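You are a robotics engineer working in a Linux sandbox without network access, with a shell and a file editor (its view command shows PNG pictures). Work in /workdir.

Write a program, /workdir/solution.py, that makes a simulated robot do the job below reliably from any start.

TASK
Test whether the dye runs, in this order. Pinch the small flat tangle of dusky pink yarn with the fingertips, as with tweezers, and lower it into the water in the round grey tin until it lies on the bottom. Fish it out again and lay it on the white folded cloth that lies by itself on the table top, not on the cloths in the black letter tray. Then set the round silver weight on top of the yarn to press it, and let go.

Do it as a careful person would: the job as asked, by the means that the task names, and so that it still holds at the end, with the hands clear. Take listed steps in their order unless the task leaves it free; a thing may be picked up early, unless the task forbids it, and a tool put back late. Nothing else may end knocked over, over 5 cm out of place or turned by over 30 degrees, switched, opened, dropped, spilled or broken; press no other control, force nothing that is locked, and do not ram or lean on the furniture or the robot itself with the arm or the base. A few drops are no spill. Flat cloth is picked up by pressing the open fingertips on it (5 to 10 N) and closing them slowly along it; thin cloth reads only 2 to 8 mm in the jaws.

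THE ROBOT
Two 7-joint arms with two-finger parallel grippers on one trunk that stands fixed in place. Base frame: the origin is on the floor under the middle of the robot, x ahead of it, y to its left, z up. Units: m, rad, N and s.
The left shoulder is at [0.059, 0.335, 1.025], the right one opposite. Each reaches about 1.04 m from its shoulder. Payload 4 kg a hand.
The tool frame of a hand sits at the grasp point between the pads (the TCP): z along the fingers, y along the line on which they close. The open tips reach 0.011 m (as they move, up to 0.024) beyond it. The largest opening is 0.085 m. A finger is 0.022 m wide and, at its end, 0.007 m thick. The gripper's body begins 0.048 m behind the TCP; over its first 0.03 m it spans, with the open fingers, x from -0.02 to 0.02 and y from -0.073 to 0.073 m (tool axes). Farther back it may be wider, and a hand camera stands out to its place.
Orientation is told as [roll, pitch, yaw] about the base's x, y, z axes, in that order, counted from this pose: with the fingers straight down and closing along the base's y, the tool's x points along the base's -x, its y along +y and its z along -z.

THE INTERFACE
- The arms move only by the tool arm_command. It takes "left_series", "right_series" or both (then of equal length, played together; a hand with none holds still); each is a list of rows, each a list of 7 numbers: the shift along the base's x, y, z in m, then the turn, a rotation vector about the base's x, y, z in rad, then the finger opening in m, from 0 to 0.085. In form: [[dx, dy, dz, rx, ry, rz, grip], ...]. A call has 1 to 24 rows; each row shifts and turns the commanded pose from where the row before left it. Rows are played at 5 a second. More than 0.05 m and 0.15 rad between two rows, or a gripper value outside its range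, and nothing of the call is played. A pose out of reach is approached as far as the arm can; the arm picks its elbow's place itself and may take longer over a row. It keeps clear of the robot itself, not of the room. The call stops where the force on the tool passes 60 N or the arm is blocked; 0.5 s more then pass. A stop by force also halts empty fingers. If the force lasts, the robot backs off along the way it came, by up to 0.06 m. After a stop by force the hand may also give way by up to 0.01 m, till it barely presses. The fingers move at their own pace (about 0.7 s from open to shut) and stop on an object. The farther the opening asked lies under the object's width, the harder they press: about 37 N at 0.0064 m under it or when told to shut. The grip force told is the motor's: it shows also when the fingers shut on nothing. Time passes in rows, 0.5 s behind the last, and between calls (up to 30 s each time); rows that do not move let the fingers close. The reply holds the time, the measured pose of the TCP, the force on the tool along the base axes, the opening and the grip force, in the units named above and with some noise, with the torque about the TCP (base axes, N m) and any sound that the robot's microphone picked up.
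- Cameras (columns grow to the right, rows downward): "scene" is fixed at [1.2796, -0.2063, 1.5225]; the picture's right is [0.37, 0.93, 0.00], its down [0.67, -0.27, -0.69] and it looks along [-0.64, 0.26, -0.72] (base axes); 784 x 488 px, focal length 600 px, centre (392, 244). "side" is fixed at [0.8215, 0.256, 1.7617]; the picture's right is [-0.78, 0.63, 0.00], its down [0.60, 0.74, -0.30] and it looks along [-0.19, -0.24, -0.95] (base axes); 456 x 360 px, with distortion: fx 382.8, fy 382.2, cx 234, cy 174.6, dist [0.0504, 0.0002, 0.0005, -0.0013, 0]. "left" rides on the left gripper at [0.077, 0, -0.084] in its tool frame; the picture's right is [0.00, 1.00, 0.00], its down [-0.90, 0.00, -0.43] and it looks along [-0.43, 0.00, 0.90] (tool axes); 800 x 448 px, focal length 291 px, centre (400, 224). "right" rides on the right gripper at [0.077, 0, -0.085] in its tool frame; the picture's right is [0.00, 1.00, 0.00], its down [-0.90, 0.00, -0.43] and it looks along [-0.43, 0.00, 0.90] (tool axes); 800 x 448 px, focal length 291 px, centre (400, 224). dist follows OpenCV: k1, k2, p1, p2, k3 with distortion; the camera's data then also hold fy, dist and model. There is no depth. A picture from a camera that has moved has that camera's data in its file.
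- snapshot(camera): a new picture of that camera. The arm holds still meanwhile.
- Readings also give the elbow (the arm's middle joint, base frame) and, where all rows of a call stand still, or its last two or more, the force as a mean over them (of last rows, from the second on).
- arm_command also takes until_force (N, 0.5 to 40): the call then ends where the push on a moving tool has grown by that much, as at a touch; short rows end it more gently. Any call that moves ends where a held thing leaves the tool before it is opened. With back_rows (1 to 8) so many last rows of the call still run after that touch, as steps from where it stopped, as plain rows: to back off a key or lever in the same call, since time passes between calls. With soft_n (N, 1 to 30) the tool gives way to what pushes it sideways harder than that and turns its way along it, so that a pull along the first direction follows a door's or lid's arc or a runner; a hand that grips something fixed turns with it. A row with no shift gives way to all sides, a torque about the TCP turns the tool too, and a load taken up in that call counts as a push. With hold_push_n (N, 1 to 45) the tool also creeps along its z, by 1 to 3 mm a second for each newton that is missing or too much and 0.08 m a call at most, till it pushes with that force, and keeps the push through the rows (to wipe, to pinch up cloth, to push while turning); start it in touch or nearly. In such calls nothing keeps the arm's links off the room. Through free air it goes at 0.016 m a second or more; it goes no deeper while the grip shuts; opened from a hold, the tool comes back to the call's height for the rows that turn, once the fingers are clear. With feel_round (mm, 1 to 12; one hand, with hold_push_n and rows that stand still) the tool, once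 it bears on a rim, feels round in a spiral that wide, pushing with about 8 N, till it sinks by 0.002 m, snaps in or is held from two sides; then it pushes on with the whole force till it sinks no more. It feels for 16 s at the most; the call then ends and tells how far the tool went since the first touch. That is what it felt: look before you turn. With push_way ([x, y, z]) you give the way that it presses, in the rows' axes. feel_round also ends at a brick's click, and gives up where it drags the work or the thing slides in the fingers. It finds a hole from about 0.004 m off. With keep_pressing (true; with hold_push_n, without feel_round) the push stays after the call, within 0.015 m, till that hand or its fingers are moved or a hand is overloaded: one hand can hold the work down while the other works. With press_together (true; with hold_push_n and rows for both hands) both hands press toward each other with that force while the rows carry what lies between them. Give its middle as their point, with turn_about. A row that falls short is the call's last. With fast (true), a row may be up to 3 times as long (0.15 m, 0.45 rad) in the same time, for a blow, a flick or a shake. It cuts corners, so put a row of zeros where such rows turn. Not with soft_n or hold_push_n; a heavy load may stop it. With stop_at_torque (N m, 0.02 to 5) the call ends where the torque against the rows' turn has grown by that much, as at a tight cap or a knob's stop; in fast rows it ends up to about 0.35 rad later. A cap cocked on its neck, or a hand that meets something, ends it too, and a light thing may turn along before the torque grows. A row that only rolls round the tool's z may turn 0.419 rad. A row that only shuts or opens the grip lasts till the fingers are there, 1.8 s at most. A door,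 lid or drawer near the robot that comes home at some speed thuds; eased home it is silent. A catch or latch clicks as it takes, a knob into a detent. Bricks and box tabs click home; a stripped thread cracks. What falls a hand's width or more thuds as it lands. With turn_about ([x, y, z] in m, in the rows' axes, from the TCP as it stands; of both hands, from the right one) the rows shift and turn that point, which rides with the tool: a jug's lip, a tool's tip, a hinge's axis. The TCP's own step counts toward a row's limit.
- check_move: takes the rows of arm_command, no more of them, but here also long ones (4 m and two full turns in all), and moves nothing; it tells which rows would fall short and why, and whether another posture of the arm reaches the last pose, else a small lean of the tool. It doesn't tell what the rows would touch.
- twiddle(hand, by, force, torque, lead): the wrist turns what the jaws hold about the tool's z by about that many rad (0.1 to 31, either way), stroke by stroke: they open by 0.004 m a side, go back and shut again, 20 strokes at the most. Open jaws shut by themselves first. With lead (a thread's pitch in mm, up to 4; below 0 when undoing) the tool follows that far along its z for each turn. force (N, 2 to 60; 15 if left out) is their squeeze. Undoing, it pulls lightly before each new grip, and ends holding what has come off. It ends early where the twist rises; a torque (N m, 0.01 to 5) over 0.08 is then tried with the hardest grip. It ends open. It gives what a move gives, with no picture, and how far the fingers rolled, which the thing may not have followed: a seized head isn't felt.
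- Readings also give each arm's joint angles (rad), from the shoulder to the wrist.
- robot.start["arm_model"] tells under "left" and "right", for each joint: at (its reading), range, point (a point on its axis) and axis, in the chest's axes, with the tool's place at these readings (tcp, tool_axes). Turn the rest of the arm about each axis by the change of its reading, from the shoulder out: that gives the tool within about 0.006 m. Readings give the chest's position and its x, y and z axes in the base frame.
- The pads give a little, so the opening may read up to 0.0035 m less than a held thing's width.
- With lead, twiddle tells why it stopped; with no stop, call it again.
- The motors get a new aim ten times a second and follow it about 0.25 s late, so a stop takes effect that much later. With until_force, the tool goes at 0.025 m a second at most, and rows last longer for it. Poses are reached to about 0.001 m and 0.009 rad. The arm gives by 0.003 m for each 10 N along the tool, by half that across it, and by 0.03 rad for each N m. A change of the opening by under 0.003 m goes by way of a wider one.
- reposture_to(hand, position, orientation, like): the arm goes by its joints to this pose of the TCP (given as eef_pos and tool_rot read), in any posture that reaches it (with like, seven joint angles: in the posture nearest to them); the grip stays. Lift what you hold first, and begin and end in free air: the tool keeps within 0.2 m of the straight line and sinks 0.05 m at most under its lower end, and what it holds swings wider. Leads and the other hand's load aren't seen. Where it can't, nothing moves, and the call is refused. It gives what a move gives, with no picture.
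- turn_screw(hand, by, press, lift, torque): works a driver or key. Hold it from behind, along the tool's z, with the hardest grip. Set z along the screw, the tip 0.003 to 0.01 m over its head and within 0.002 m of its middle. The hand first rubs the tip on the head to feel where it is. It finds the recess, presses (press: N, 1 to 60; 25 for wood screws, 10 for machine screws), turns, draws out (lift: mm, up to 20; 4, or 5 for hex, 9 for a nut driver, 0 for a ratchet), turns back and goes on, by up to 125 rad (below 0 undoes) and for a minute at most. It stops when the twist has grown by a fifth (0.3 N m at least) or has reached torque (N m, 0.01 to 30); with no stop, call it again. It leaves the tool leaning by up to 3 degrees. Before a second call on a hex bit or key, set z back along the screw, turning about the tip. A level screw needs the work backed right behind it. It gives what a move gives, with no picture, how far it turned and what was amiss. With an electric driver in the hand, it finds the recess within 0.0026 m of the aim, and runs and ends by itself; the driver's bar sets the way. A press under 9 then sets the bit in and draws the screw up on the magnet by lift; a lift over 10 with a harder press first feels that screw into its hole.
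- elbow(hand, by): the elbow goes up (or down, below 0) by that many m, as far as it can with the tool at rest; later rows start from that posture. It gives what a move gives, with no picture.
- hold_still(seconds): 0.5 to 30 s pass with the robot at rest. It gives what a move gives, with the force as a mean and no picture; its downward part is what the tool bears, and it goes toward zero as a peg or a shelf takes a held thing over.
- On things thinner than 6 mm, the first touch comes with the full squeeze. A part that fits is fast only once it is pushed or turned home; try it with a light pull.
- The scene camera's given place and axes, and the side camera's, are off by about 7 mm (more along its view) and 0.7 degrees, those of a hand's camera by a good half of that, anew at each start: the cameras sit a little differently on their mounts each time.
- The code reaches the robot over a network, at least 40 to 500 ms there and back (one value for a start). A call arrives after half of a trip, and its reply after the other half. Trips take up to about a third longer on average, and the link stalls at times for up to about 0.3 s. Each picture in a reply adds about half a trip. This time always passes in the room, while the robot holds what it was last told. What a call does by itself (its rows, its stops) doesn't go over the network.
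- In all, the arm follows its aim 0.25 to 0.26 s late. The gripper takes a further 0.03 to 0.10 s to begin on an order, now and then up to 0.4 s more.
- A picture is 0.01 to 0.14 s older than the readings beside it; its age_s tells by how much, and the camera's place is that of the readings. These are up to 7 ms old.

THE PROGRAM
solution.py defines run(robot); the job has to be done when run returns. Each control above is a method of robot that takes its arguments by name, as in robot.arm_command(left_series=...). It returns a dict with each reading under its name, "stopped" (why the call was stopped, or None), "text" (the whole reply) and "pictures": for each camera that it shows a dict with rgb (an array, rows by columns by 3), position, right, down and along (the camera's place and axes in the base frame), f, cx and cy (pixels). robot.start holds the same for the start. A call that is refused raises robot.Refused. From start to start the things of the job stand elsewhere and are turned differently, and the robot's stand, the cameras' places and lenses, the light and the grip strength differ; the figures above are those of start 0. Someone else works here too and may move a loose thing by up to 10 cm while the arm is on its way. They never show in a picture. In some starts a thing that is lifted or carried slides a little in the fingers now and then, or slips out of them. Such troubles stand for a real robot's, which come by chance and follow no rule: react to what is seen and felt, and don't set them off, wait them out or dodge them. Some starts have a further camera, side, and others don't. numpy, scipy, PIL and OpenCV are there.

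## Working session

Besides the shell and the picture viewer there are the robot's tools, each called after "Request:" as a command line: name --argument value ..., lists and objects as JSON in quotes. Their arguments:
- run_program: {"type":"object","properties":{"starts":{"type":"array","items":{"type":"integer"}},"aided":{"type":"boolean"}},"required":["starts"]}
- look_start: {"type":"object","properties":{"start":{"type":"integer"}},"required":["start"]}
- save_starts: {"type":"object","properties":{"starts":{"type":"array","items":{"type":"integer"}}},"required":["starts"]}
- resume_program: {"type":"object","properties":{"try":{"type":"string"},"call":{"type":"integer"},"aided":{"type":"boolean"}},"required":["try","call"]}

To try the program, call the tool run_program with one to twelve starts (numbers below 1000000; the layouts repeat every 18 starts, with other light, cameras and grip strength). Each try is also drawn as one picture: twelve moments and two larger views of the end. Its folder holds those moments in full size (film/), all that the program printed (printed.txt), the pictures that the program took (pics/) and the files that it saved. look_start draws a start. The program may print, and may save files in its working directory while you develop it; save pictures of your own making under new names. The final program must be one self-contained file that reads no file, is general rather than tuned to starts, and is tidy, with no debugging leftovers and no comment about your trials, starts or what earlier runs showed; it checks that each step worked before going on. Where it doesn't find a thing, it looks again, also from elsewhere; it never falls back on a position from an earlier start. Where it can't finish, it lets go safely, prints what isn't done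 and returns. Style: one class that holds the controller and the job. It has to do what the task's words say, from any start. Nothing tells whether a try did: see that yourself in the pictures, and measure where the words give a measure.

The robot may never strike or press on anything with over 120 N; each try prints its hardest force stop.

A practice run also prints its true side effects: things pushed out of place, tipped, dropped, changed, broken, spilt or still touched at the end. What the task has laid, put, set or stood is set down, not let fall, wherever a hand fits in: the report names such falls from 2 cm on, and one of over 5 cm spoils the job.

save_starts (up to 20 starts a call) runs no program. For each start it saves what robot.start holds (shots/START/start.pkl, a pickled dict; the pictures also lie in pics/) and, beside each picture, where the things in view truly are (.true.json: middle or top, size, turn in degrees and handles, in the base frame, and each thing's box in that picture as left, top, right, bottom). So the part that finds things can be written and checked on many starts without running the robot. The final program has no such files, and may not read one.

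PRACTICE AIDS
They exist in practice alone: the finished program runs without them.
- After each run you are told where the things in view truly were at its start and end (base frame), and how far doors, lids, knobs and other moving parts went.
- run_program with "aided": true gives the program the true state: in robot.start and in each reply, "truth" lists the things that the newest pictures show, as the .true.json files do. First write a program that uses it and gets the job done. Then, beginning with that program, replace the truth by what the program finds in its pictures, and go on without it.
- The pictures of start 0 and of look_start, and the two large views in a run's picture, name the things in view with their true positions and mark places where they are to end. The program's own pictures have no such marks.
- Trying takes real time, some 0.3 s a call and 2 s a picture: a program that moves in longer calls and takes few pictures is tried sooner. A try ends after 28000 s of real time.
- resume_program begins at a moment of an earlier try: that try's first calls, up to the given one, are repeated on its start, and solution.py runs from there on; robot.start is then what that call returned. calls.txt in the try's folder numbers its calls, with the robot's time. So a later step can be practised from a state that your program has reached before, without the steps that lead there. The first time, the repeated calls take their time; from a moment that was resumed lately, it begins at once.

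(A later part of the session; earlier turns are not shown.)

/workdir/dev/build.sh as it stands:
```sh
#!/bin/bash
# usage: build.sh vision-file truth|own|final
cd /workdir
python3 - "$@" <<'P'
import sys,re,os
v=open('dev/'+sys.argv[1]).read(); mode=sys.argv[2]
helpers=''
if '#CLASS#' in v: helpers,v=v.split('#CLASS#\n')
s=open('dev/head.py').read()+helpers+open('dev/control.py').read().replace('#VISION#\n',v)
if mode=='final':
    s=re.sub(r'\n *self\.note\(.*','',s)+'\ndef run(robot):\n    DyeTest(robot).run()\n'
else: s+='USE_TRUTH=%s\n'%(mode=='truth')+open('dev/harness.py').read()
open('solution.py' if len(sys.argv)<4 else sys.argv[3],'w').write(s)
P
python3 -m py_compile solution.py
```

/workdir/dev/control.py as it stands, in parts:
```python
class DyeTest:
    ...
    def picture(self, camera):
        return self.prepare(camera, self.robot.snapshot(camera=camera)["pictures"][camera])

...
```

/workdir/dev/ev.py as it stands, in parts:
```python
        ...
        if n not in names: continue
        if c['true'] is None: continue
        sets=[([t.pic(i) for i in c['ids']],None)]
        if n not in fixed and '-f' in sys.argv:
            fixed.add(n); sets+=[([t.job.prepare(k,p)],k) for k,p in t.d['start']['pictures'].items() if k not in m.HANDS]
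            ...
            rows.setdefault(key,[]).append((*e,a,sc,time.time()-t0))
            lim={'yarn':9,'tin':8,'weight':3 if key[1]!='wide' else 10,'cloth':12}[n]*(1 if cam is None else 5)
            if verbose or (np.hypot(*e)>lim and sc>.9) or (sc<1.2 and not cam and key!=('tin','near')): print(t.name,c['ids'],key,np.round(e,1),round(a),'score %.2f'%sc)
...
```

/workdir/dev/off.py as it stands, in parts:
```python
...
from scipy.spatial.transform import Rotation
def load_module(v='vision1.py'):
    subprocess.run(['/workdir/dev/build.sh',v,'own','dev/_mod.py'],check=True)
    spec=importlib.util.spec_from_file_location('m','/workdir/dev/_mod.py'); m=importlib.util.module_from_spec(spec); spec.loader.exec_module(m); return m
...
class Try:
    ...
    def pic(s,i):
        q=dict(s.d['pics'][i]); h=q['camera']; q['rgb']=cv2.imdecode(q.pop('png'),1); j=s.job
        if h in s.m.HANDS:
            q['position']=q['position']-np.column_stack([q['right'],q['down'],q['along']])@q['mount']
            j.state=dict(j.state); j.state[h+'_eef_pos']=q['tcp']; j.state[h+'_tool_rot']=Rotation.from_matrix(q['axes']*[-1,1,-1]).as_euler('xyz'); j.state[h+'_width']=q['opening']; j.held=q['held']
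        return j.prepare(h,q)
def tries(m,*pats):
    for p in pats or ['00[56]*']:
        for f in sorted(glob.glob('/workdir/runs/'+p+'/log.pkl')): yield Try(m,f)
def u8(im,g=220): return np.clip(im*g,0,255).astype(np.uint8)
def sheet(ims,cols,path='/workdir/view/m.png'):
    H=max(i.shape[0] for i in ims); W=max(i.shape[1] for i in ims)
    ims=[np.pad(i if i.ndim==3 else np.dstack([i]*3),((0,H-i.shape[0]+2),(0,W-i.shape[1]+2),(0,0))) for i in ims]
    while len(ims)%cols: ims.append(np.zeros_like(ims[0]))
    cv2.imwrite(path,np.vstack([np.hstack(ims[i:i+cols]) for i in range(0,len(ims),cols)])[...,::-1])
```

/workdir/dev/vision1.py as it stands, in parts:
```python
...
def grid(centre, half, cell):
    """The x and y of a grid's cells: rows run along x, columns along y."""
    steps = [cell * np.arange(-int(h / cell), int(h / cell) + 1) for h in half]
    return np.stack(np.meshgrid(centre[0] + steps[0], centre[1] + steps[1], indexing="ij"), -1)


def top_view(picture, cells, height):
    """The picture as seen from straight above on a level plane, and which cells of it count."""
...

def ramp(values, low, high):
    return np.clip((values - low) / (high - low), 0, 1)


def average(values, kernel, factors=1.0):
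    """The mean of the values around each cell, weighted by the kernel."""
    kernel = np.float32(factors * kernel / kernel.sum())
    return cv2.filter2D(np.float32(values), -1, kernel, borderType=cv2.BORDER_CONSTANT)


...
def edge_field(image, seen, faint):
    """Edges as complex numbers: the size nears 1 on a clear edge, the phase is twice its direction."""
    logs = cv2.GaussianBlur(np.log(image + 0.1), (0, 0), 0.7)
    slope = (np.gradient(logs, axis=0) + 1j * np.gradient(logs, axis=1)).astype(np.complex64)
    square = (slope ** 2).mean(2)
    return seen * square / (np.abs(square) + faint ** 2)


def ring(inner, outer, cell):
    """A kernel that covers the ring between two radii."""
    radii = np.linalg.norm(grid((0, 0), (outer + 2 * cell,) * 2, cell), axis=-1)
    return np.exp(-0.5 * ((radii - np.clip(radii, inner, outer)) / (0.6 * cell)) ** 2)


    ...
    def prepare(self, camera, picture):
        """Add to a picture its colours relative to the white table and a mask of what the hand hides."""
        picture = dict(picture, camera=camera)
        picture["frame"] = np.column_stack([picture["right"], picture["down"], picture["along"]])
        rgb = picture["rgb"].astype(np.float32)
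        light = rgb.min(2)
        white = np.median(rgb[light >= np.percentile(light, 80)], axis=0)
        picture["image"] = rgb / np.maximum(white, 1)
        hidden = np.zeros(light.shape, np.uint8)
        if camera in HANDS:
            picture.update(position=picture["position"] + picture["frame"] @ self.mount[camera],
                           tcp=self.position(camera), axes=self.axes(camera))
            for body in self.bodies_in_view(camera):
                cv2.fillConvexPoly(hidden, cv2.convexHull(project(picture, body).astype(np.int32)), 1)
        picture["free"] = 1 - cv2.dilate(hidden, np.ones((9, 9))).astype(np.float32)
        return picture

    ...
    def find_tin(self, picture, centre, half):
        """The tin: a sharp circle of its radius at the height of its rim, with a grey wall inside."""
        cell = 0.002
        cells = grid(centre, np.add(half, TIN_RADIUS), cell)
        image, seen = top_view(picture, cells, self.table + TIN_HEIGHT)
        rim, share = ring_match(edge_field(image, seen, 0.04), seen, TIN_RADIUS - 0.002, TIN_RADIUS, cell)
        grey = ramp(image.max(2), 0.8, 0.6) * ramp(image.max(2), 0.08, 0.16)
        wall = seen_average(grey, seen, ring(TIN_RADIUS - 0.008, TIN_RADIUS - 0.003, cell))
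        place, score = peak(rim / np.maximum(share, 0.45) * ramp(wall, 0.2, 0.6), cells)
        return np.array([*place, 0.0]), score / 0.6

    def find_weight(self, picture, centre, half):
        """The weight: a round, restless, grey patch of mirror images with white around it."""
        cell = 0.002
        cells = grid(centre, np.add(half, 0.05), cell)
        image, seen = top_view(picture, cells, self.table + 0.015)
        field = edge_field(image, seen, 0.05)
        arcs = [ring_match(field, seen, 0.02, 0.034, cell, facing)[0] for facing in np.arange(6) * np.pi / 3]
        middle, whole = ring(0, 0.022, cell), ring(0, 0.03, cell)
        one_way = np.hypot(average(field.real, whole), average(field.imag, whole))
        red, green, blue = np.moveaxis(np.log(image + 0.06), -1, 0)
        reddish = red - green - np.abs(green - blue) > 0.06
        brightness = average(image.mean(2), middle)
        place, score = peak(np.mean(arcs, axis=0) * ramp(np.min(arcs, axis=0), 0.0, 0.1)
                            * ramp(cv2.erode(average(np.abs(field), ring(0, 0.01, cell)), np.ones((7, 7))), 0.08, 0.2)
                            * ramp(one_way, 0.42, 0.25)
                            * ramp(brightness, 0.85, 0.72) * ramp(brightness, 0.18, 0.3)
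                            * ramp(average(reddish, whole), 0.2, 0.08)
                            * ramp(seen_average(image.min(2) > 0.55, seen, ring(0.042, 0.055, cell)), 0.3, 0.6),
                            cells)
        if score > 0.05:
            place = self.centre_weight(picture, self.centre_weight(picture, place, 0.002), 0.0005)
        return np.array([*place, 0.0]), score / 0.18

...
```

Request:
run_program --starts '[32,158,176,122,47,48,49]' --aided true

```text
start 32: the program ran to its end; ended at 126 s after 62 calls; force stops 0; side effects: none; picture: runs/012_start32/film.png
truly, at the start (base frame, m): yarn tangle middle [0.687, -0.12, 0.746], turned 109.0 degrees; striped tin middle [0.691, -0.315, 0.767], turned -168.0 degrees; folded cotton middle [0.666, 0.036, 0.745], turned 89.0 degrees; pattern weight middle [0.74, 0.22, 0.766], turned 86.0 degrees
truly, at the end (base frame, m): yarn tangle middle [0.67, 0.032, 0.757], turned 123.0 degrees; striped tin middle [0.691, -0.315, 0.767], turned -168.0 degrees; folded cotton middle [0.666, 0.036, 0.745], turned 89.0 degrees; pattern weight middle [0.673, 0.033, 0.79], turned 69.0 degrees; calico piece middle [0.928, -0.375, 0.854], its own corners [[0.861, -0.25, 0.816], [0.86, -0.487, 0.806], [1.019, -0.494, 0.856], [1.026, -0.259, 0.86]], 78% lying open; pin pot middle [0.72, -0.5, 0.752], turned -90.0 degrees
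Done: the dipped yarn lies on the cloth under the weight.

start 158: the program ran to its end; ended at 124 s after 63 calls; force stops 0; side effects: none; picture: runs/012_start158/film.png
truly, at the start (base frame, m): yarn tangle middle [0.687, -0.12, 0.746], turned 109.0 degrees; striped tin middle [0.691, -0.315, 0.767], turned -168.0 degrees; folded cotton middle [0.666, 0.036, 0.745], turned 89.0 degrees; pattern weight middle [0.74, 0.22, 0.766], turned 86.0 degrees; pin pot middle [0.72, -0.5, 0.752], turned -90.0 degrees
truly, at the end (base frame, m): yarn tangle middle [0.669, 0.032, 0.757], turned 127.0 degrees; striped tin middle [0.691, -0.315, 0.767], turned -168.0 degrees; folded cotton middle [0.666, 0.036, 0.745], turned 89.0 degrees; pattern weight middle [0.671, 0.035, 0.79], turned 69.0 degrees; calico piece middle [0.928, -0.376, 0.854], its own corners [[0.861, -0.25, 0.816], [0.86, -0.487, 0.806], [1.019, -0.494, 0.856], [1.026, -0.26, 0.86]], 78% lying open; pin pot middle [0.72, -0.5, 0.752], turned -90.0 degrees
truly, parts that move: copy key slides from 0 (shut) to 2 (open) mm: -0 at the start, -0 to -0 on the way, -0 at the end; copier power key slides from 0 (shut) to 2 (open) mm: -0 at the start, -0 to -0 on the way, -0 at the end
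Done: the dipped yarn lies on the cloth under the weight.

start 176: the program ran to its end; ended at 121 s after 62 calls; force stops 0; side effects: none; picture: runs/012_start176/film.png
truly, at the start (base frame, m): yarn tangle middle [0.687, -0.12, 0.746], turned 109.0 degrees; striped tin middle [0.691, -0.315, 0.767], turned -168.0 degrees; folded cotton middle [0.666, 0.036, 0.745], turned 89.0 degrees; pattern weight middle [0.74, 0.22, 0.766], turned 86.0 degrees
truly, at the end (base frame, m): yarn tangle middle [0.667, 0.033, 0.757], turned 124.0 degrees; striped tin middle [0.691, -0.315, 0.767], turned -168.0 degrees; folded cotton middle [0.666, 0.036, 0.745], turned 89.0 degrees; pattern weight middle [0.669, 0.036, 0.789], turned 68.0 degrees; calico piece middle [0.928, -0.376, 0.854], its own corners [[0.861, -0.25, 0.816], [0.86, -0.487, 0.806], [1.019, -0.494, 0.856], [1.026, -0.26, 0.86]], 78% lying open; pin pot middle [0.72, -0.5, 0.752], turned -90.0 degrees
truly, parts that move: copy key slides from 0 (shut) to 2 (open) mm: -0 at the start, -0 to -0 on the way, -0 at the end; copier power key slides from 0 (shut) to 2 (open) mm: -0 at the start, -0 to -0 on the way, -0 at the end
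Done: the dipped yarn lies on the cloth under the weight.

start 122: the program ran to its end; ended at 136 s after 62 calls; force stops 0; side effects: none; picture: runs/012_start122/film.png
truly, at the start (base frame, m): yarn tangle middle [0.687, -0.12, 0.746], turned 109.0 degrees; striped tin middle [0.691, -0.315, 0.767], turned -168.0 degrees; folded cotton middle [0.666, 0.036, 0.745], turned 89.0 degrees; pattern weight middle [0.74, 0.22, 0.766], turned 86.0 degrees; pin pot middle [0.72, -0.5, 0.752], turned -90.0 degrees
truly, at the end (base frame, m): yarn tangle middle [0.667, 0.033, 0.757], turned 123.0 degrees; striped tin middle [0.691, -0.315, 0.767], turned -168.0 degrees; folded cotton middle [0.666, 0.036, 0.745], turned 89.0 degrees; pattern weight middle [0.668, 0.035, 0.79], turned 68.0 degrees; calico piece middle [0.928, -0.376, 0.854], its own corners [[0.861, -0.25, 0.816], [0.86, -0.487, 0.806], [1.019, -0.494, 0.856], [1.026, -0.26, 0.86]], 78% lying open; pin pot middle [0.72, -0.5, 0.752], turned -90.0 degrees
truly, parts that move: copy key slides from 0 (shut) to 2 (open) mm: -0 at the start, -0 to -0 on the way, -0 at the end; copier power key slides from 0 (shut) to 2 (open) mm: -0 at the start, -0 to -0 on the way, -0 at the end
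Done: the dipped yarn lies on the cloth under the weight.

start 47: the program ran to its end; ended at 142 s after 79 calls; force stops 0; side effects: none; picture: runs/012_start47/film.png
truly, at the start (base frame, m): yarn tangle middle [0.74, -0.01, 0.746], turned -90.0 degrees; striped tin middle [0.714, -0.162, 0.767], turned 100.0 degrees; folded cotton middle [0.704, 0.168, 0.745], turned 159.0 degrees; pattern weight middle [0.785, 0.451, 0.766], turned 164.0 degrees
truly, at the end (base frame, m): yarn tangle middle [0.712, 0.166, 0.757], turned -93.0 degrees; striped tin middle [0.714, -0.162, 0.767], turned 100.0 degrees; folded cotton middle [0.704, 0.168, 0.745], turned 159.0 degrees; pattern weight middle [0.711, 0.167, 0.789], turned 140.0 degrees; calico piece middle [0.928, -0.275, 0.854], its own corners [[0.861, -0.15, 0.816], [0.86, -0.387, 0.806], [1.019, -0.394, 0.856], [1.026, -0.159, 0.86]], 78% lying open; pin pot middle [0.72, -0.4, 0.752], turned -90.0 degrees; stitched canvas middle [0.873, -0.59, 0.949], turned -93.0 degrees; table easel middle [0.885, -0.579, 0.98], turned -90.0 degrees
truly, parts that move: copy key slides from 0 (shut) to 2 (open) mm: -0 at the start, -0 to -0 on the way, -0 at the end; copier power key slides from 0 (shut) to 2 (open) mm: -0 at the start, -0 to -0 on the way, -0 at the end
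Setback: the fingers closed to 0.0 mm, not on the yarn
Done: the dipped yarn lies on the cloth under the weight.

start 48: the program ran to its end; ended at 145 s after 64 calls; force stops 0; side effects: none; picture: runs/012_start48/film.png
truly, at the start (base frame, m): yarn tangle middle [0.733, -0.076, 0.746], turned -133.0 degrees; striped tin middle [0.682, -0.304, 0.767], turned 133.0 degrees; folded cotton middle [0.672, 0.105, 0.745], turned -92.0 degrees; pattern weight middle [0.802, 0.359, 0.766], turned -54.0 degrees; pin pot middle [0.72, -0.45, 0.752], turned -90.0 degrees
truly, at the end (base frame, m): yarn tangle middle [0.677, 0.111, 0.757], turned -49.0 degrees; striped tin middle [0.682, -0.304, 0.767], turned 133.0 degrees; folded cotton middle [0.672, 0.105, 0.745], turned -92.0 degrees; pattern weight middle [0.675, 0.108, 0.789], turned -76.0 degrees; calico piece middle [0.928, -0.326, 0.854], its own corners [[0.861, -0.2, 0.816], [0.86, -0.437, 0.806], [1.019, -0.444, 0.856], [1.026, -0.21, 0.86]], 78% lying open; pin pot middle [0.72, -0.45, 0.752], turned -90.0 degrees
truly, parts that move: copy key slides from 0 (shut) to 2 (open) mm: -0 at the start, -0 to -0 on the way, -0 at the end; copier power key slides from 0 (shut) to 2 (open) mm: -0 at the start, -0 to -0 on the way, -0 at the end
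Done: the dipped yarn lies on the cloth under the weight.

start 49: the program ran to its end; ended at 265 s after 141 calls; force stops 0; side effects: none; picture: runs/012_start49/film.png
truly, at the start (base frame, m): yarn tangle middle [0.65, -0.014, 0.746], turned -75.0 degrees; striped tin middle [0.663, -0.269, 0.767], turned 171.0 degrees; folded cotton middle [0.693, 0.222, 0.745], turned -92.0 degrees; pattern weight middle [0.583, 0.496, 0.766], turned -125.0 degrees
truly, at the end (base frame, m): yarn tangle middle [0.697, 0.225, 0.757], turned -97.0 degrees; striped tin middle [0.663, -0.269, 0.767], turned 171.0 degrees; folded cotton middle [0.693, 0.222, 0.745], turned -91.0 degrees; pattern weight middle [0.696, 0.226, 0.79], turned -152.0 degrees; calico piece middle [0.878, -0.276, 0.854], its own corners [[0.811, -0.15, 0.816], [0.81, -0.387, 0.806], [0.969, -0.394, 0.856], [0.976, -0.16, 0.86]], 78% lying open; pin pot middle [0.67, -0.4, 0.752], turned -90.0 degrees; stitched canvas middle [0.823, -0.591, 0.949], turned -93.0 degrees; table easel middle [0.834, -0.579, 0.98], turned -90.0 degrees; folded calico middle [0.958, -0.263, 0.849], turned -91.0 degrees; folded calico middle [0.95, -0.263, 0.828], turned -89.0 degrees; folded calico middle [0.963, -0.263, 0.809], turned -90.0 degrees
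truly, parts that move: copy key slides from 0 (shut) to 2 (open) mm: -0 at the start, -0 to -0 on the way, -0 at the end; copier power key slides from 0 (shut) to 2 (open) mm: -0 at the start, -0 to -0 on the way, -0 at the end
Setback: the yarn slipped out of the fingers
Setback: the weight slipped out of the fingers
Setback: the weight did not stay on the yarn
Setback: the weight slipped out of the fingers
Done: the dipped yarn lies on the cloth under the weight.
```

```bash
cd /workdir/dev; python3 rep.py 011 | cut -c1-520
```

```text
(no output)
```

```bash
cd /workdir/dev; python3 rep.py 012 | cut -c1-620; grep -v "^NOTE size\|NOTE contrast" ../runs/012_start49/trace.txt | sed 's/ q\[[^]]*\] e[0-9.]*//' | grep -B5 -A7 "PRINT Setback" | cut -c1-150
```

```text
012_start122 t135.8 j2min 0.3 j1max 0.5 j3max 0.1 elb 1.25 reposture [0.162, 0.298, 0.012, 1.401, 0.073, 0.979, -0.18]|bottom 0.0012 0.0 0.751 t0|set 0.024|covers 0.002 -0.0009 454 0
012_start158 t123.2 j2min 0.3 j1max 0.6 j3max 0.5 elb 1.24 bottom 0.0003 0.0 0.751 t1|set 0.0238|covers 0.0014 -0.0012 329 0
012_start176 t120.4 j2min 0.3 j1max 0.5 j3max 0.2 elb 1.24 reposture [0.204, 0.298, 0.065, 1.401, 0.059, 0.979, -0.166]|bottom 0.0014 0.0 0.751 t0|set 0.0298|covers 0.0008 -0.0013 488 0|!weight 1.82 err [11.2  5. ] 
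012_start32 t125.6 j2min 0.3 j1max 0.5 j3max 0.1 elb 1.24 reposture [0.218, 0.297, 0.08, 1.407, 0.054, 0.974, -0.168]|bottom 0.0059 0.0 0.751 t0|set 0.0238|covers 0.0006 0.0005 486 1
012_start47 t141.8 j2min 0.3 j1max 0.8 j3max 0.3 elb 1.16 !weight 2.04 err [ -7.9 -13.3] |yarn:0.00|Setback: the fingers closed to 0.0 mm, not on the yarn|!tin 1.01 err [-5.2 39.3] |tin:1.01|bottom 0.0015 0.0 0.751 t0|set 0.0238|covers 0.0007 -0.0002 497 0
012_start48 t144.0 j2min 0.3 j1max 0.5 j3max 0.6 elb 1.17 bottom 0.0028 0.0 0.751 t1|set 0.024|covers 0.0036 0.0011 358 0
012_start49 t264.8 j2min 0.3 j1max 0.6 j3max 0.3 elb 1.24 weight:0.65|bottom 0.0024 0.0 0.751 t1|Setback: the yarn slipped out of the fingers|weight:0.61|Setback: the weight slipped out of the fingers|weight:0.61|set 0.0236|covers 0.0004 -0.0008 424 0|weight:0.37|Setback: the weight did not stay on the yarn|yarn:0.00|Setback: the weight slipped out of the fingers|set 0.0239|covers 0.0005 -0.0006 438 0
NOTE pic 11 right yarn [0.666, -0.269, 0.76] y-82.0 t0 weight [0.583, 0.496, 0.766] y-125.0 t0
NOTE det yarn 1.85 err [-2.4 -1.6] -3.0
r t73.8 n1  [0.653, -0.2725, 0.778] F[-0.7, 0.1, -0.1] w0.0221 g22  
r t76.9 n6  [0.6526, -0.272, 0.841] F[1.4, 0.2, 0.1] w0.0217 g23  
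r t83.9 n23  [0.6599, 0.1422, 0.8428] F[-1.3, 0.8, -1.0] w0.0000 g19 stopped in row 20 (right hand): the held thing left the tool 
PRINT Setback: the yarn slipped out of the fingers
r t88.0 n17  [0.6291, -0.2632, 1.111] F[-0.6, 0.1, 0.1] w0.0850 g0  
NOTE pic 12 left yarn [0.672, 0.048, 0.746] y-59.0 t0 weight [0.583, 0.496, 0.766] y-125.0 t0
NOTE pic 13 right yarn [0.672, 0.048, 0.746] y-59.0 t0 weight [0.583, 0.496, 0.766] y-125.0 t0
NOTE det tin 1.49 err [-2.1 -2. ] 
NOTE det weight 0.61 err [  85.2 -896.9] 
NOTE det yarn 2.32 err [ 1.4 -0.1] -3.0
NOTE det cloth 1.66 err [2.5 2.3] -1.0
--
NOTE dome 0.0306 0.2618
l t144.9 n1  [0.5814, 0.4968, 0.8024] F[-0.2, -0.1, 0.9] w0.0355 g0  
l t146.2 n1  [0.5815, 0.4964, 0.8023] F[0.6, -1.8, 0.3] w0.0160 g23  
l t149.8 n8  [0.5816, 0.497, 0.8449] F[0.5, -0.3, -3.7] w0.0160 g23  
l t152.0 n12  [0.6046, 0.392, 0.8443] F[1.0, -1.6, 0.8] w0.0002 g18 stopped in row 8 (left hand): the held thing left the tool 
PRINT Setback: the weight slipped out of the fingers
l t155.1 n12  [0.6297, 0.2613, 1.1095] F[-0.4, 0.1, -0.4] w0.0852 g0  
NOTE pic 21 left yarn [0.698, 0.224, 0.757] y-98.0 t0 weight [0.587, 0.479, 0.766] y-123.0 t0
NOTE pic 22 right yarn [0.698, 0.224, 0.757] y-98.0 t0 weight [0.587, 0.479, 0.766] y-123.0 t0
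NOTE det tin 1.50 err [-2.3 -2.2] 
NOTE det weight 0.61 err [  81.  -880.1] 
NOTE det yarn 2.25 err [-0.3  0.2] -3.0
NOTE det cloth 1.66 err [2.6 2.3] -1.0
--
NOTE pic 28 left yarn [0.698, 0.224, 0.757] y-98.0 t0 weight [0.697, 0.226, 0.79] y-147.0 t0
NOTE det weight 0.37 err [ 2.8 -1.3] 
NOTE pic 29 left yarn [0.698, 0.224, 0.757] y-98.0 t0 weight [0.697, 0.226, 0.79] y-147.0 t0
NOTE pic 30 right yarn [0.698, 0.224, 0.757] y-98.0 t0 weight [0.697, 0.226, 0.79] y-147.0 t0
NOTE det weight 2.09 err [ 2.7 -1.3] 
PRINT Setback: the weight did not stay on the yarn
NOTE pic 31 left yarn [0.698, 0.224, 0.757] y-98.0 t0 weight [0.697, 0.226, 0.79] y-147.0 t0
NOTE pic 32 right yarn [0.698, 0.224, 0.757] y-98.0 t0 weight [0.697, 0.226, 0.79] y-147.0 t0
NOTE det tin 1.51 err [-2.  -2.4] 
NOTE det weight 2.10 err [ 2.7 -1.3] 
NOTE det yarn 0.00 none
NOTE det cloth 1.65 err [2.8 1.9] 2.0
l t211.3 n11  [0.6947, 0.2272, 0.8478] F[-0.8, 0.1, -0.2] w0.0854 g0  
--
NOTE dome 0.0308 0.2618
l t218.4 n1  [0.6959, 0.2271, 0.8258] F[-0.6, 0.9, 0.1] w0.0364 g0  
l t219.8 n1  [0.6959, 0.227, 0.8258] F[0.5, -0.8, 0.4] w0.0160 g23  
l t223.0 n6  [0.6958, 0.2281, 0.8447] F[0.7, 0.1, -2.7] w0.0160 g23  
l t225.6 n8  [0.6806, 0.3148, 0.8444] F[-0.6, 0.5, -1.1] w0.0002 g18 stopped in row 8 (left hand): the held thing left the tool 
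PRINT Setback: the weight slipped out of the fingers
l t229.3 n11  [0.6309, 0.2597, 1.1092] F[0.6, 0.0, 0.2] w0.0851 g0  
NOTE pic 34 left yarn [0.697, 0.225, 0.757] y-97.0 t0 weight [0.689, 0.286, 0.777] y-147.0 t0
NOTE pic 35 right yarn [0.697, 0.225, 0.757] y-97.0 t0 weight [0.689, 0.286, 0.777] y-147.0 t0
NOTE det tin 1.51 err [-2.  -2.4] 
NOTE det weight 2.08 err [ 3.  -1.5] 
NOTE det yarn 2.19 err [0.1 0. ] -3.0
NOTE det cloth 1.64 err [2.7 2.2] 1.0
```

```bash
cd /workdir/dev; cat > t5.py <<'E'
from off import *
m=load_module(); ims=[]
for pat,i,n in(('012_start49',28,'weight'),('012_start49',12,'weight'),('012_start49',27,'weight')):
    t=next(tries(m,pat)); p=t.pic(i); tr=t.d['pics'][i]['truth'][n]['centre']
    ims.append(cv2.resize(u8(m.top_view(p,m.grid(tr,(.08,.08),.001),.755)[0]),None,fx=2,fy=2))
t=next(tries(m,'012_start47'))
c=[c for c in t.d['cases'] if c['name']=='tin' and 1<c['score']<1.05][0]; p=t.pic(c['ids'][0])
im,seen=m.top_view(p,m.grid(c['true'],(.16,.16),.001),.795); im=u8(im*(.5+.5*seen[...,None])).copy()
g=(c['got'][:2]-c['true'][:2])*1000+160; cv2.circle(im,(int(g[1]),int(g[0])),80,(255,0,0),1); ims.append(im)
sheet(ims,4)
E
python3 t5.py
```

```text
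(no output)
```

View /workdir/view/m.png

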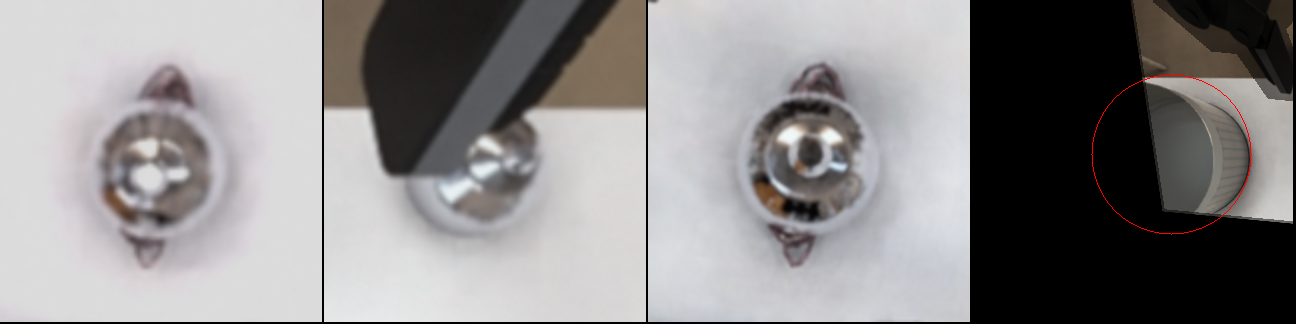

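```bash
cd /workdir/dev; python3 - <<'E'
s=open('vision1.py').read()
s=s.replace("ramp(brightness, 0.85, 0.72)","ramp(brightness, 0.97, 0.87)").replace("np.maximum(share, 0.45)","np.maximum(share, 0.6)")
open('vision1.py','w').write(s)
s=open('ev.py').read()
s=s.replace("        if c['true'] is None: continue\n","        if c['true'] is None: continue\n        if t.name=='010_start32' and c['ids'][0]>12 or t.name=='007_start32' and c['ids'][0]>15: continue\n")
s=s.replace("lim={'yarn':9,'tin':8,'weight':3 if key[1]!='wide' else 10,'cloth':12}","lim={'yarn':10,'tin':8,'weight':(4 if pics[0]['tcp'][2]<1 else 15) if key[1]!='wide' else 25,'cloth':15}")
open('ev.py','w').write(s)
s=open('off.py').read()
s=s.replace("or ['00[56]*']","or ['00[567]*','01*']")
open('off.py','w').write(s)
E
(python3 ev.py weight -n > /tmp/w.txt &  sleep 3; python3 ev.py tin -n > /tmp/t.txt; wait); cat /tmp/w.txt /tmp/t.txt | cut -c1-330
```

```text
006_start19 [12] ('weight', 'near') [ 6.1 -9.1] 0 score 1.60
010_start45 [12] ('weight', 'near') [  3.6 -17.8] 0 score 2.10
012_start49 [2, 3] ('weight', 'wide') [  85.1 -896.7] 0 score 0.65
012_start49 [12, 13] ('weight', 'wide') [  85.2 -896.9] 0 score 0.61
012_start49 [21, 22] ('weight', 'wide') [  81.  -880.1] 0 score 0.61
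012_start49 [28] ('weight', 'near') [ 2.8 -1.3] 0 score 0.37
('weight', 'near') 114 ok 113 mean [ 1.2 -0.1  0. ] sd [2.7 2.7 0. ] max [12.4 17.8  0. ] score min/med 1.47 2.29 t 0.1 FALSE [(0.13, 'start49', 36, [0.82, 0.14]), (0.09, 'start22', 18, [0.64, 0.12])]
('weight', 'wide') 63 ok 60 mean [-1.4 -2.6  0. ] sd [4.3 5.5 0. ] max [12.3 20.8  0. ] score min/med 1.37 1.98 t 0.7 FALSE [(0.86, 'start31', 0, [0.67, -0.4]), (0.82, 'start30', 10, [0.98, -0.77])]
005_start1 [3] ('tin', 'held') [-0.4 -1.3] 0 score 1.13
006_start19 [3] ('tin', 'held') [3.4 0.5] 0 score 1.13
006_start25 [0, 1] ('tin', 'wide') [-0.3  2. ] 0 score 1.15
010_start43 [2, 3] ('tin', 'wide') [2.7 0.3] 0 score 1.19
('tin', 'held') 40 ok 40 mean [0.6 0.1 0. ] sd [1.3 0.9 0. ] max [3.4 2.1 0. ] score min/med 1.13 1.54 t 0.0 FALSE [(0.55, '_start4', 3, [0.96, -0.37]), (0.52, 'start20', 6, [0.91, -0.33])]
('tin', 'near') 124 ok 82 mean [ 1.1 -0.   0. ] sd [1.3 1.  0. ] max [3.9 2.3 0. ] score min/med 1.03 1.39 t 0.0 FALSE [(0.62, 'start31', 6, [0.86, -0.33]), (0.59, '_start4', 5, [0.96, -0.37])]
('tin', 'wide') 59 ok 59 mean [0.6 0.  0. ] sd [2.4 1.7 0. ] max [7.2 4.8 0. ] score min/med 1.15 1.35 t 0.3 FALSE [(0.85, 'start48', 2, [0.96, -0.21]), (0.82, 'start25', 0, [0.96, -0.25])]
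```

```bash
cd /workdir/dev; cat > t6.py <<'E'
from off import *
m=load_module()
R=[]
for t in tries(m):
    done=set()
    for c in t.d['cases']:
        if c['name']!='weight' or c['true'] is None: continue
        for i in c['ids']:
            if t.d['pics'][i]['camera']!='left' or (t.name.endswith('32') and i>20): continue
            p=t.pic(i); cell=.002; cells=m.grid(c['true'],(.06,.06),cell); image,seen=m.top_view(p,cells,.755)
            if seen[20:41,20:41].mean()<.99: continue
            field=m.edge_field(image,seen,.05); mid,whole=m.ring(0,.022,cell),m.ring(0,.03,cell)
            r,g,b=np.moveaxis(np.log(image+.06),-1,0); tint=r-g-np.abs(g-b)
            R.append((t.name,i,m.average(tint>.06,whole)[30,30],m.average(tint>.09,whole)[30,30],m.average(image.mean(2),mid)[30,30],(p['rgb'].min(2)>=253).mean(),np.median(tint[(image.max(2)<.85)&(image.min(2)>.55)&(seen>0)])))
for k in(2,4,5): print(k,[(r[0][-7:],r[1],*np.round(r[2:],2).tolist()) for r in sorted(R,key=lambda r:-r[k])[:4]])
E
python3 t6.py
```

```text
2 [('start49', 28, 0.25, 0.02, 0.62, 0.16, 0.0), ('start25', 12, 0.13, 0.02, 0.46, 0.09, 0.03), ('start38', 15, 0.1, 0.01, 0.47, 0.07, 0.03), ('start34', 12, 0.08, 0.01, 0.57, 0.0, 0.0)]
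4 [('start39', 16, 0.01, 0.0, 0.67, 0.0, -0.01), ('start32', 15, 0.01, 0.0, 0.67, 0.0, -0.0), ('_start1', 14, 0.01, 0.0, 0.66, 0.0, -0.02), ('tart122', 15, 0.02, 0.01, 0.65, 0.0, -0.01)]
5 [('start49', 28, 0.25, 0.02, 0.62, 0.16, 0.0), ('start22', 16, 0.02, 0.0, 0.51, 0.14, 0.03), ('start23', 15, 0.04, 0.0, 0.54, 0.1, 0.04), ('start32', 18, 0.0, 0.0, 0.61, 0.1, -0.02)]
```

```bash
cd /workdir/dev; python3 ev.py yarn | tail -4 | cut -c1-200; python3 - <<'E'
s=open('vision1.py').read()
s=s.replace("ramp(brightness, 0.97, 0.87)","ramp(brightness, 0.9, 0.78)").replace("np.abs(green - blue) > 0.06","np.abs(green - blue) > 0.08")
s=s.replace('''        light = rgb.min(2)
        white = np.median(rgb[light >= np.percentile(light, 80)], axis=0)
        picture["image"] = rgb / np.maximum(white, 1)
        hidden = np.zeros(light.shape, np.uint8)
''','''        cast = palest(rgb[rgb.max(2) < 250])
        picture["image"] = rgb / (cast * palest(rgb.reshape(-1, 3)).mean() / cast.mean())
        hidden = np.zeros(rgb.shape[:2], np.uint8)
''')
s=s.replace('''def ramp(values''','''
def palest(colours):
    """The usual colour of the palest fifth of these pixels."""
    light = colours.min(1)
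    return np.median(colours[light >= np.percentile(light, 80)], axis=0) + 1


def ramp(values''')
open('vision1.py','w').write(s)
E
(python3 ev.py weight,tin -n > /tmp/w.txt &  sleep 3; python3 ev.py yarn -n > /tmp/t.txt; wait); cat /tmp/w.txt /tmp/t.txt | cut -c1-260
```

```text
012_start49 [31, 32] ('yarn', 'wide') [999. 999.] 0 score 0.00
('yarn', 'held') 38 ok 38 mean [-1.8  0.1 -1.5] sd [2.  0.9 1.4] max [5.9 2.1 4.1] score min/med 1.98 2.07 t 0.0  
('yarn', 'near') 219 ok 217 mean [-2.  -0.  -2.4] sd [1.6 1.  0.9] max [5.8 2.9 4.4] score min/med 1.79 2.08 t 0.0  
('yarn', 'wide') 59 ok 58 mean [-2.3  1.  -2.7] sd [2.5 2.1 1.2] max [8.1 5.5 5.2] score min/med 2.02 2.28 t 0.6  
005_start1 [3] ('tin', 'held') [-0.4 -1.3] 0 score 1.13
006_start19 [3] ('tin', 'held') [3.4 0.5] 0 score 1.13
006_start19 [12] ('weight', 'near') [ 6.1 -9.1] 0 score 1.60
006_start25 [0, 1] ('tin', 'wide') [-0.3  2. ] 0 score 1.15
010_start43 [2, 3] ('tin', 'wide') [2.7 0.3] 0 score 1.19
010_start45 [12] ('weight', 'near') [  3.6 -17.8] 0 score 2.10
012_start49 [2, 3] ('weight', 'wide') [  85.1 -896.7] 0 score 0.73
012_start49 [12, 13] ('weight', 'wide') [  85.2 -896.9] 0 score 0.61
012_start49 [21, 22] ('weight', 'wide') [  81.  -880.1] 0 score 0.60
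('tin', 'held') 40 ok 40 mean [0.6 0.1 0. ] sd [1.3 0.9 0. ] max [3.4 2.1 0. ] score min/med 1.13 1.54 t 0.0 FALSE [(0.55, '_start4', 3, [0.96, -0.37]), (0.52, 'start20', 6, [0.91, -0.33])]
('tin', 'near') 124 ok 82 mean [ 1.1 -0.   0. ] sd [1.3 1.  0. ] max [3.9 2.3 0. ] score min/med 1.03 1.39 t 0.0 FALSE [(0.62, 'start31', 6, [0.86, -0.33]), (0.59, '_start4', 5, [0.96, -0.37])]
('tin', 'wide') 59 ok 59 mean [0.6 0.  0. ] sd [2.4 1.7 0. ] max [7.2 4.8 0. ] score min/med 1.15 1.35 t 0.3 FALSE [(0.85, 'start48', 2, [0.96, -0.21]), (0.82, 'start25', 0, [0.96, -0.25])]
('weight', 'near') 114 ok 114 mean [ 1.2 -0.1  0. ] sd [2.7 2.7 0. ] max [12.4 17.8  0. ] score min/med 1.60 2.28 t 0.1 FALSE [(0.13, 'start49', 36, [0.82, 0.14]), (0.09, 'start22', 18, [0.64, 0.12])]
('weight', 'wide') 63 ok 60 mean [-1.4 -2.6  0. ] sd [4.3 5.5 0. ] max [12.3 20.8  0. ] score min/med 1.37 1.98 t 0.7 FALSE [(0.86, 'start31', 0, [0.67, -0.4]), (0.82, 'start30', 10, [0.98, -0.77])]
007_start22 [5] ('yarn', 'near') [999. 999.] 0 score 0.00
012_start47 [5] ('yarn', 'near') [999. 999.] 0 score 0.00
012_start49 [31, 32] ('yarn', 'wide') [999. 999.] 0 score 0.00
('yarn', 'held') 38 ok 38 mean [-1.8  0.1 -1.5] sd [2.  0.9 1.4] max [6.  2.1 4.1] score min/med 1.99 2.08 t 0.0 FALSE [(0.0, '_start1', 12, None), (0.0, '_start4', 9, None)]
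('yarn', 'near') 219 ok 217 mean [-2.  -0.  -2.4] sd [1.6 1.  0.9] max [5.7 2.9 4.4] score min/med 1.79 2.08 t 0.0 FALSE [(0.0, '_start1', 2, None), (0.0, '_start1', 4, None)]
('yarn', 'wide') 59 ok 58 mean [-2.4  1.1 -2.8] sd [2.4 2.1 1.2] max [8.1 5.6 5.2] score min/med 2.01 2.28 t 0.6 FALSE [(0.8, 'start26', 3, [0.96, -0.26]), (0.74, 'start34', 2, [0.89, -0.32])]
```

```bash
cd /workdir/dev; grep -v "^NOTE size\|NOTE contrast" ../runs/010_start45/trace.txt | sed 's/ q\[[^]]*\] e[0-9.]*//' | grep -A12 "pic 12 " | cut -c1-130; cat > t5.py <<'E'
from off import *
m=load_module(); ims=[]
for pat,i in(('010_start45',12),('010_start45',2),('006_start19',12),('007_start34',2)):
    t=next(tries(m,pat)); p=t.pic(i); tr=t.d['pics'][i]['truth']['weight']; print(tr['centre'],tr['tilt']); tr=tr['centre']
    c=[c for c in t.d['cases'] if c['name']=='weight' and i in c['ids']][0]; t.job.known=dict(c['known'])
    g,sc=t.job.find_weight(p,c['centre'],c['half'])
    im=cv2.resize(u8(m.top_view(p,m.grid(tr,(.06,.06),.001),.755)[0]),None,fx=2.5,fy=2.5)
    g=(g[:2]-tr[:2])*2500+151; cv2.circle(im,(int(g[1]),int(g[0])),85,(255,0,0),1); ims.append(im)
sheet(ims,4)
E
python3 t5.py
```

```text
NOTE pic 12 left yarn [0.722, 0.131, 0.757] y128.0 t0 weight [0.662, 0.411, 0.766] y-92.0 t0
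NOTE det weight 2.10 err [  3.6 -17.8] 
l t106.9 n6  [0.6585, 0.391, 0.8509] F[-0.1, 1.2, 1.0] w0.0852 g0  
NOTE pic 13 left yarn [0.722, 0.131, 0.757] y128.0 t0 weight [0.662, 0.411, 0.766] y-92.0 t0
NOTE det weight 2.34 err [ 1.6 -0.7] 
l t109.4 n5  [0.6567, 0.4091, 0.8506] F[0.1, 1.2, 0.0] w0.0852 g0  
NOTE pic 14 left yarn [0.722, 0.131, 0.757] y128.0 t0 weight [0.662, 0.411, 0.766] y-92.0 t0
NOTE det weight 2.36 err [ 1.4 -0.5] 
l t111.6 n1  [0.6568, 0.409, 0.8508] F[0.3, 0.2, -0.2] w0.0364 g0  
l t113.4 n5  [0.6573, 0.4097, 0.8503] F[0.3, 0.4, 0.3] w0.0364 g0  
l t117.5 n19 3.0 [0.6577, 0.4099, 0.7944] F[-0.6, -0.2, 0.3] w0.0368 g0 stopped in row 16 (left hand): touch 
NOTE dome 0.0291 0.2618
l t118.5 n1  [0.6588, 0.4101, 0.8011] F[0.2, 1.3, -0.8] w0.0363 g0  
[0.662, 0.411, 0.766] 0
[0.63, 0.344, 0.766] 0
[0.857, 0.198, 0.774] 15
[0.884, 0.269, 0.766] 0
```

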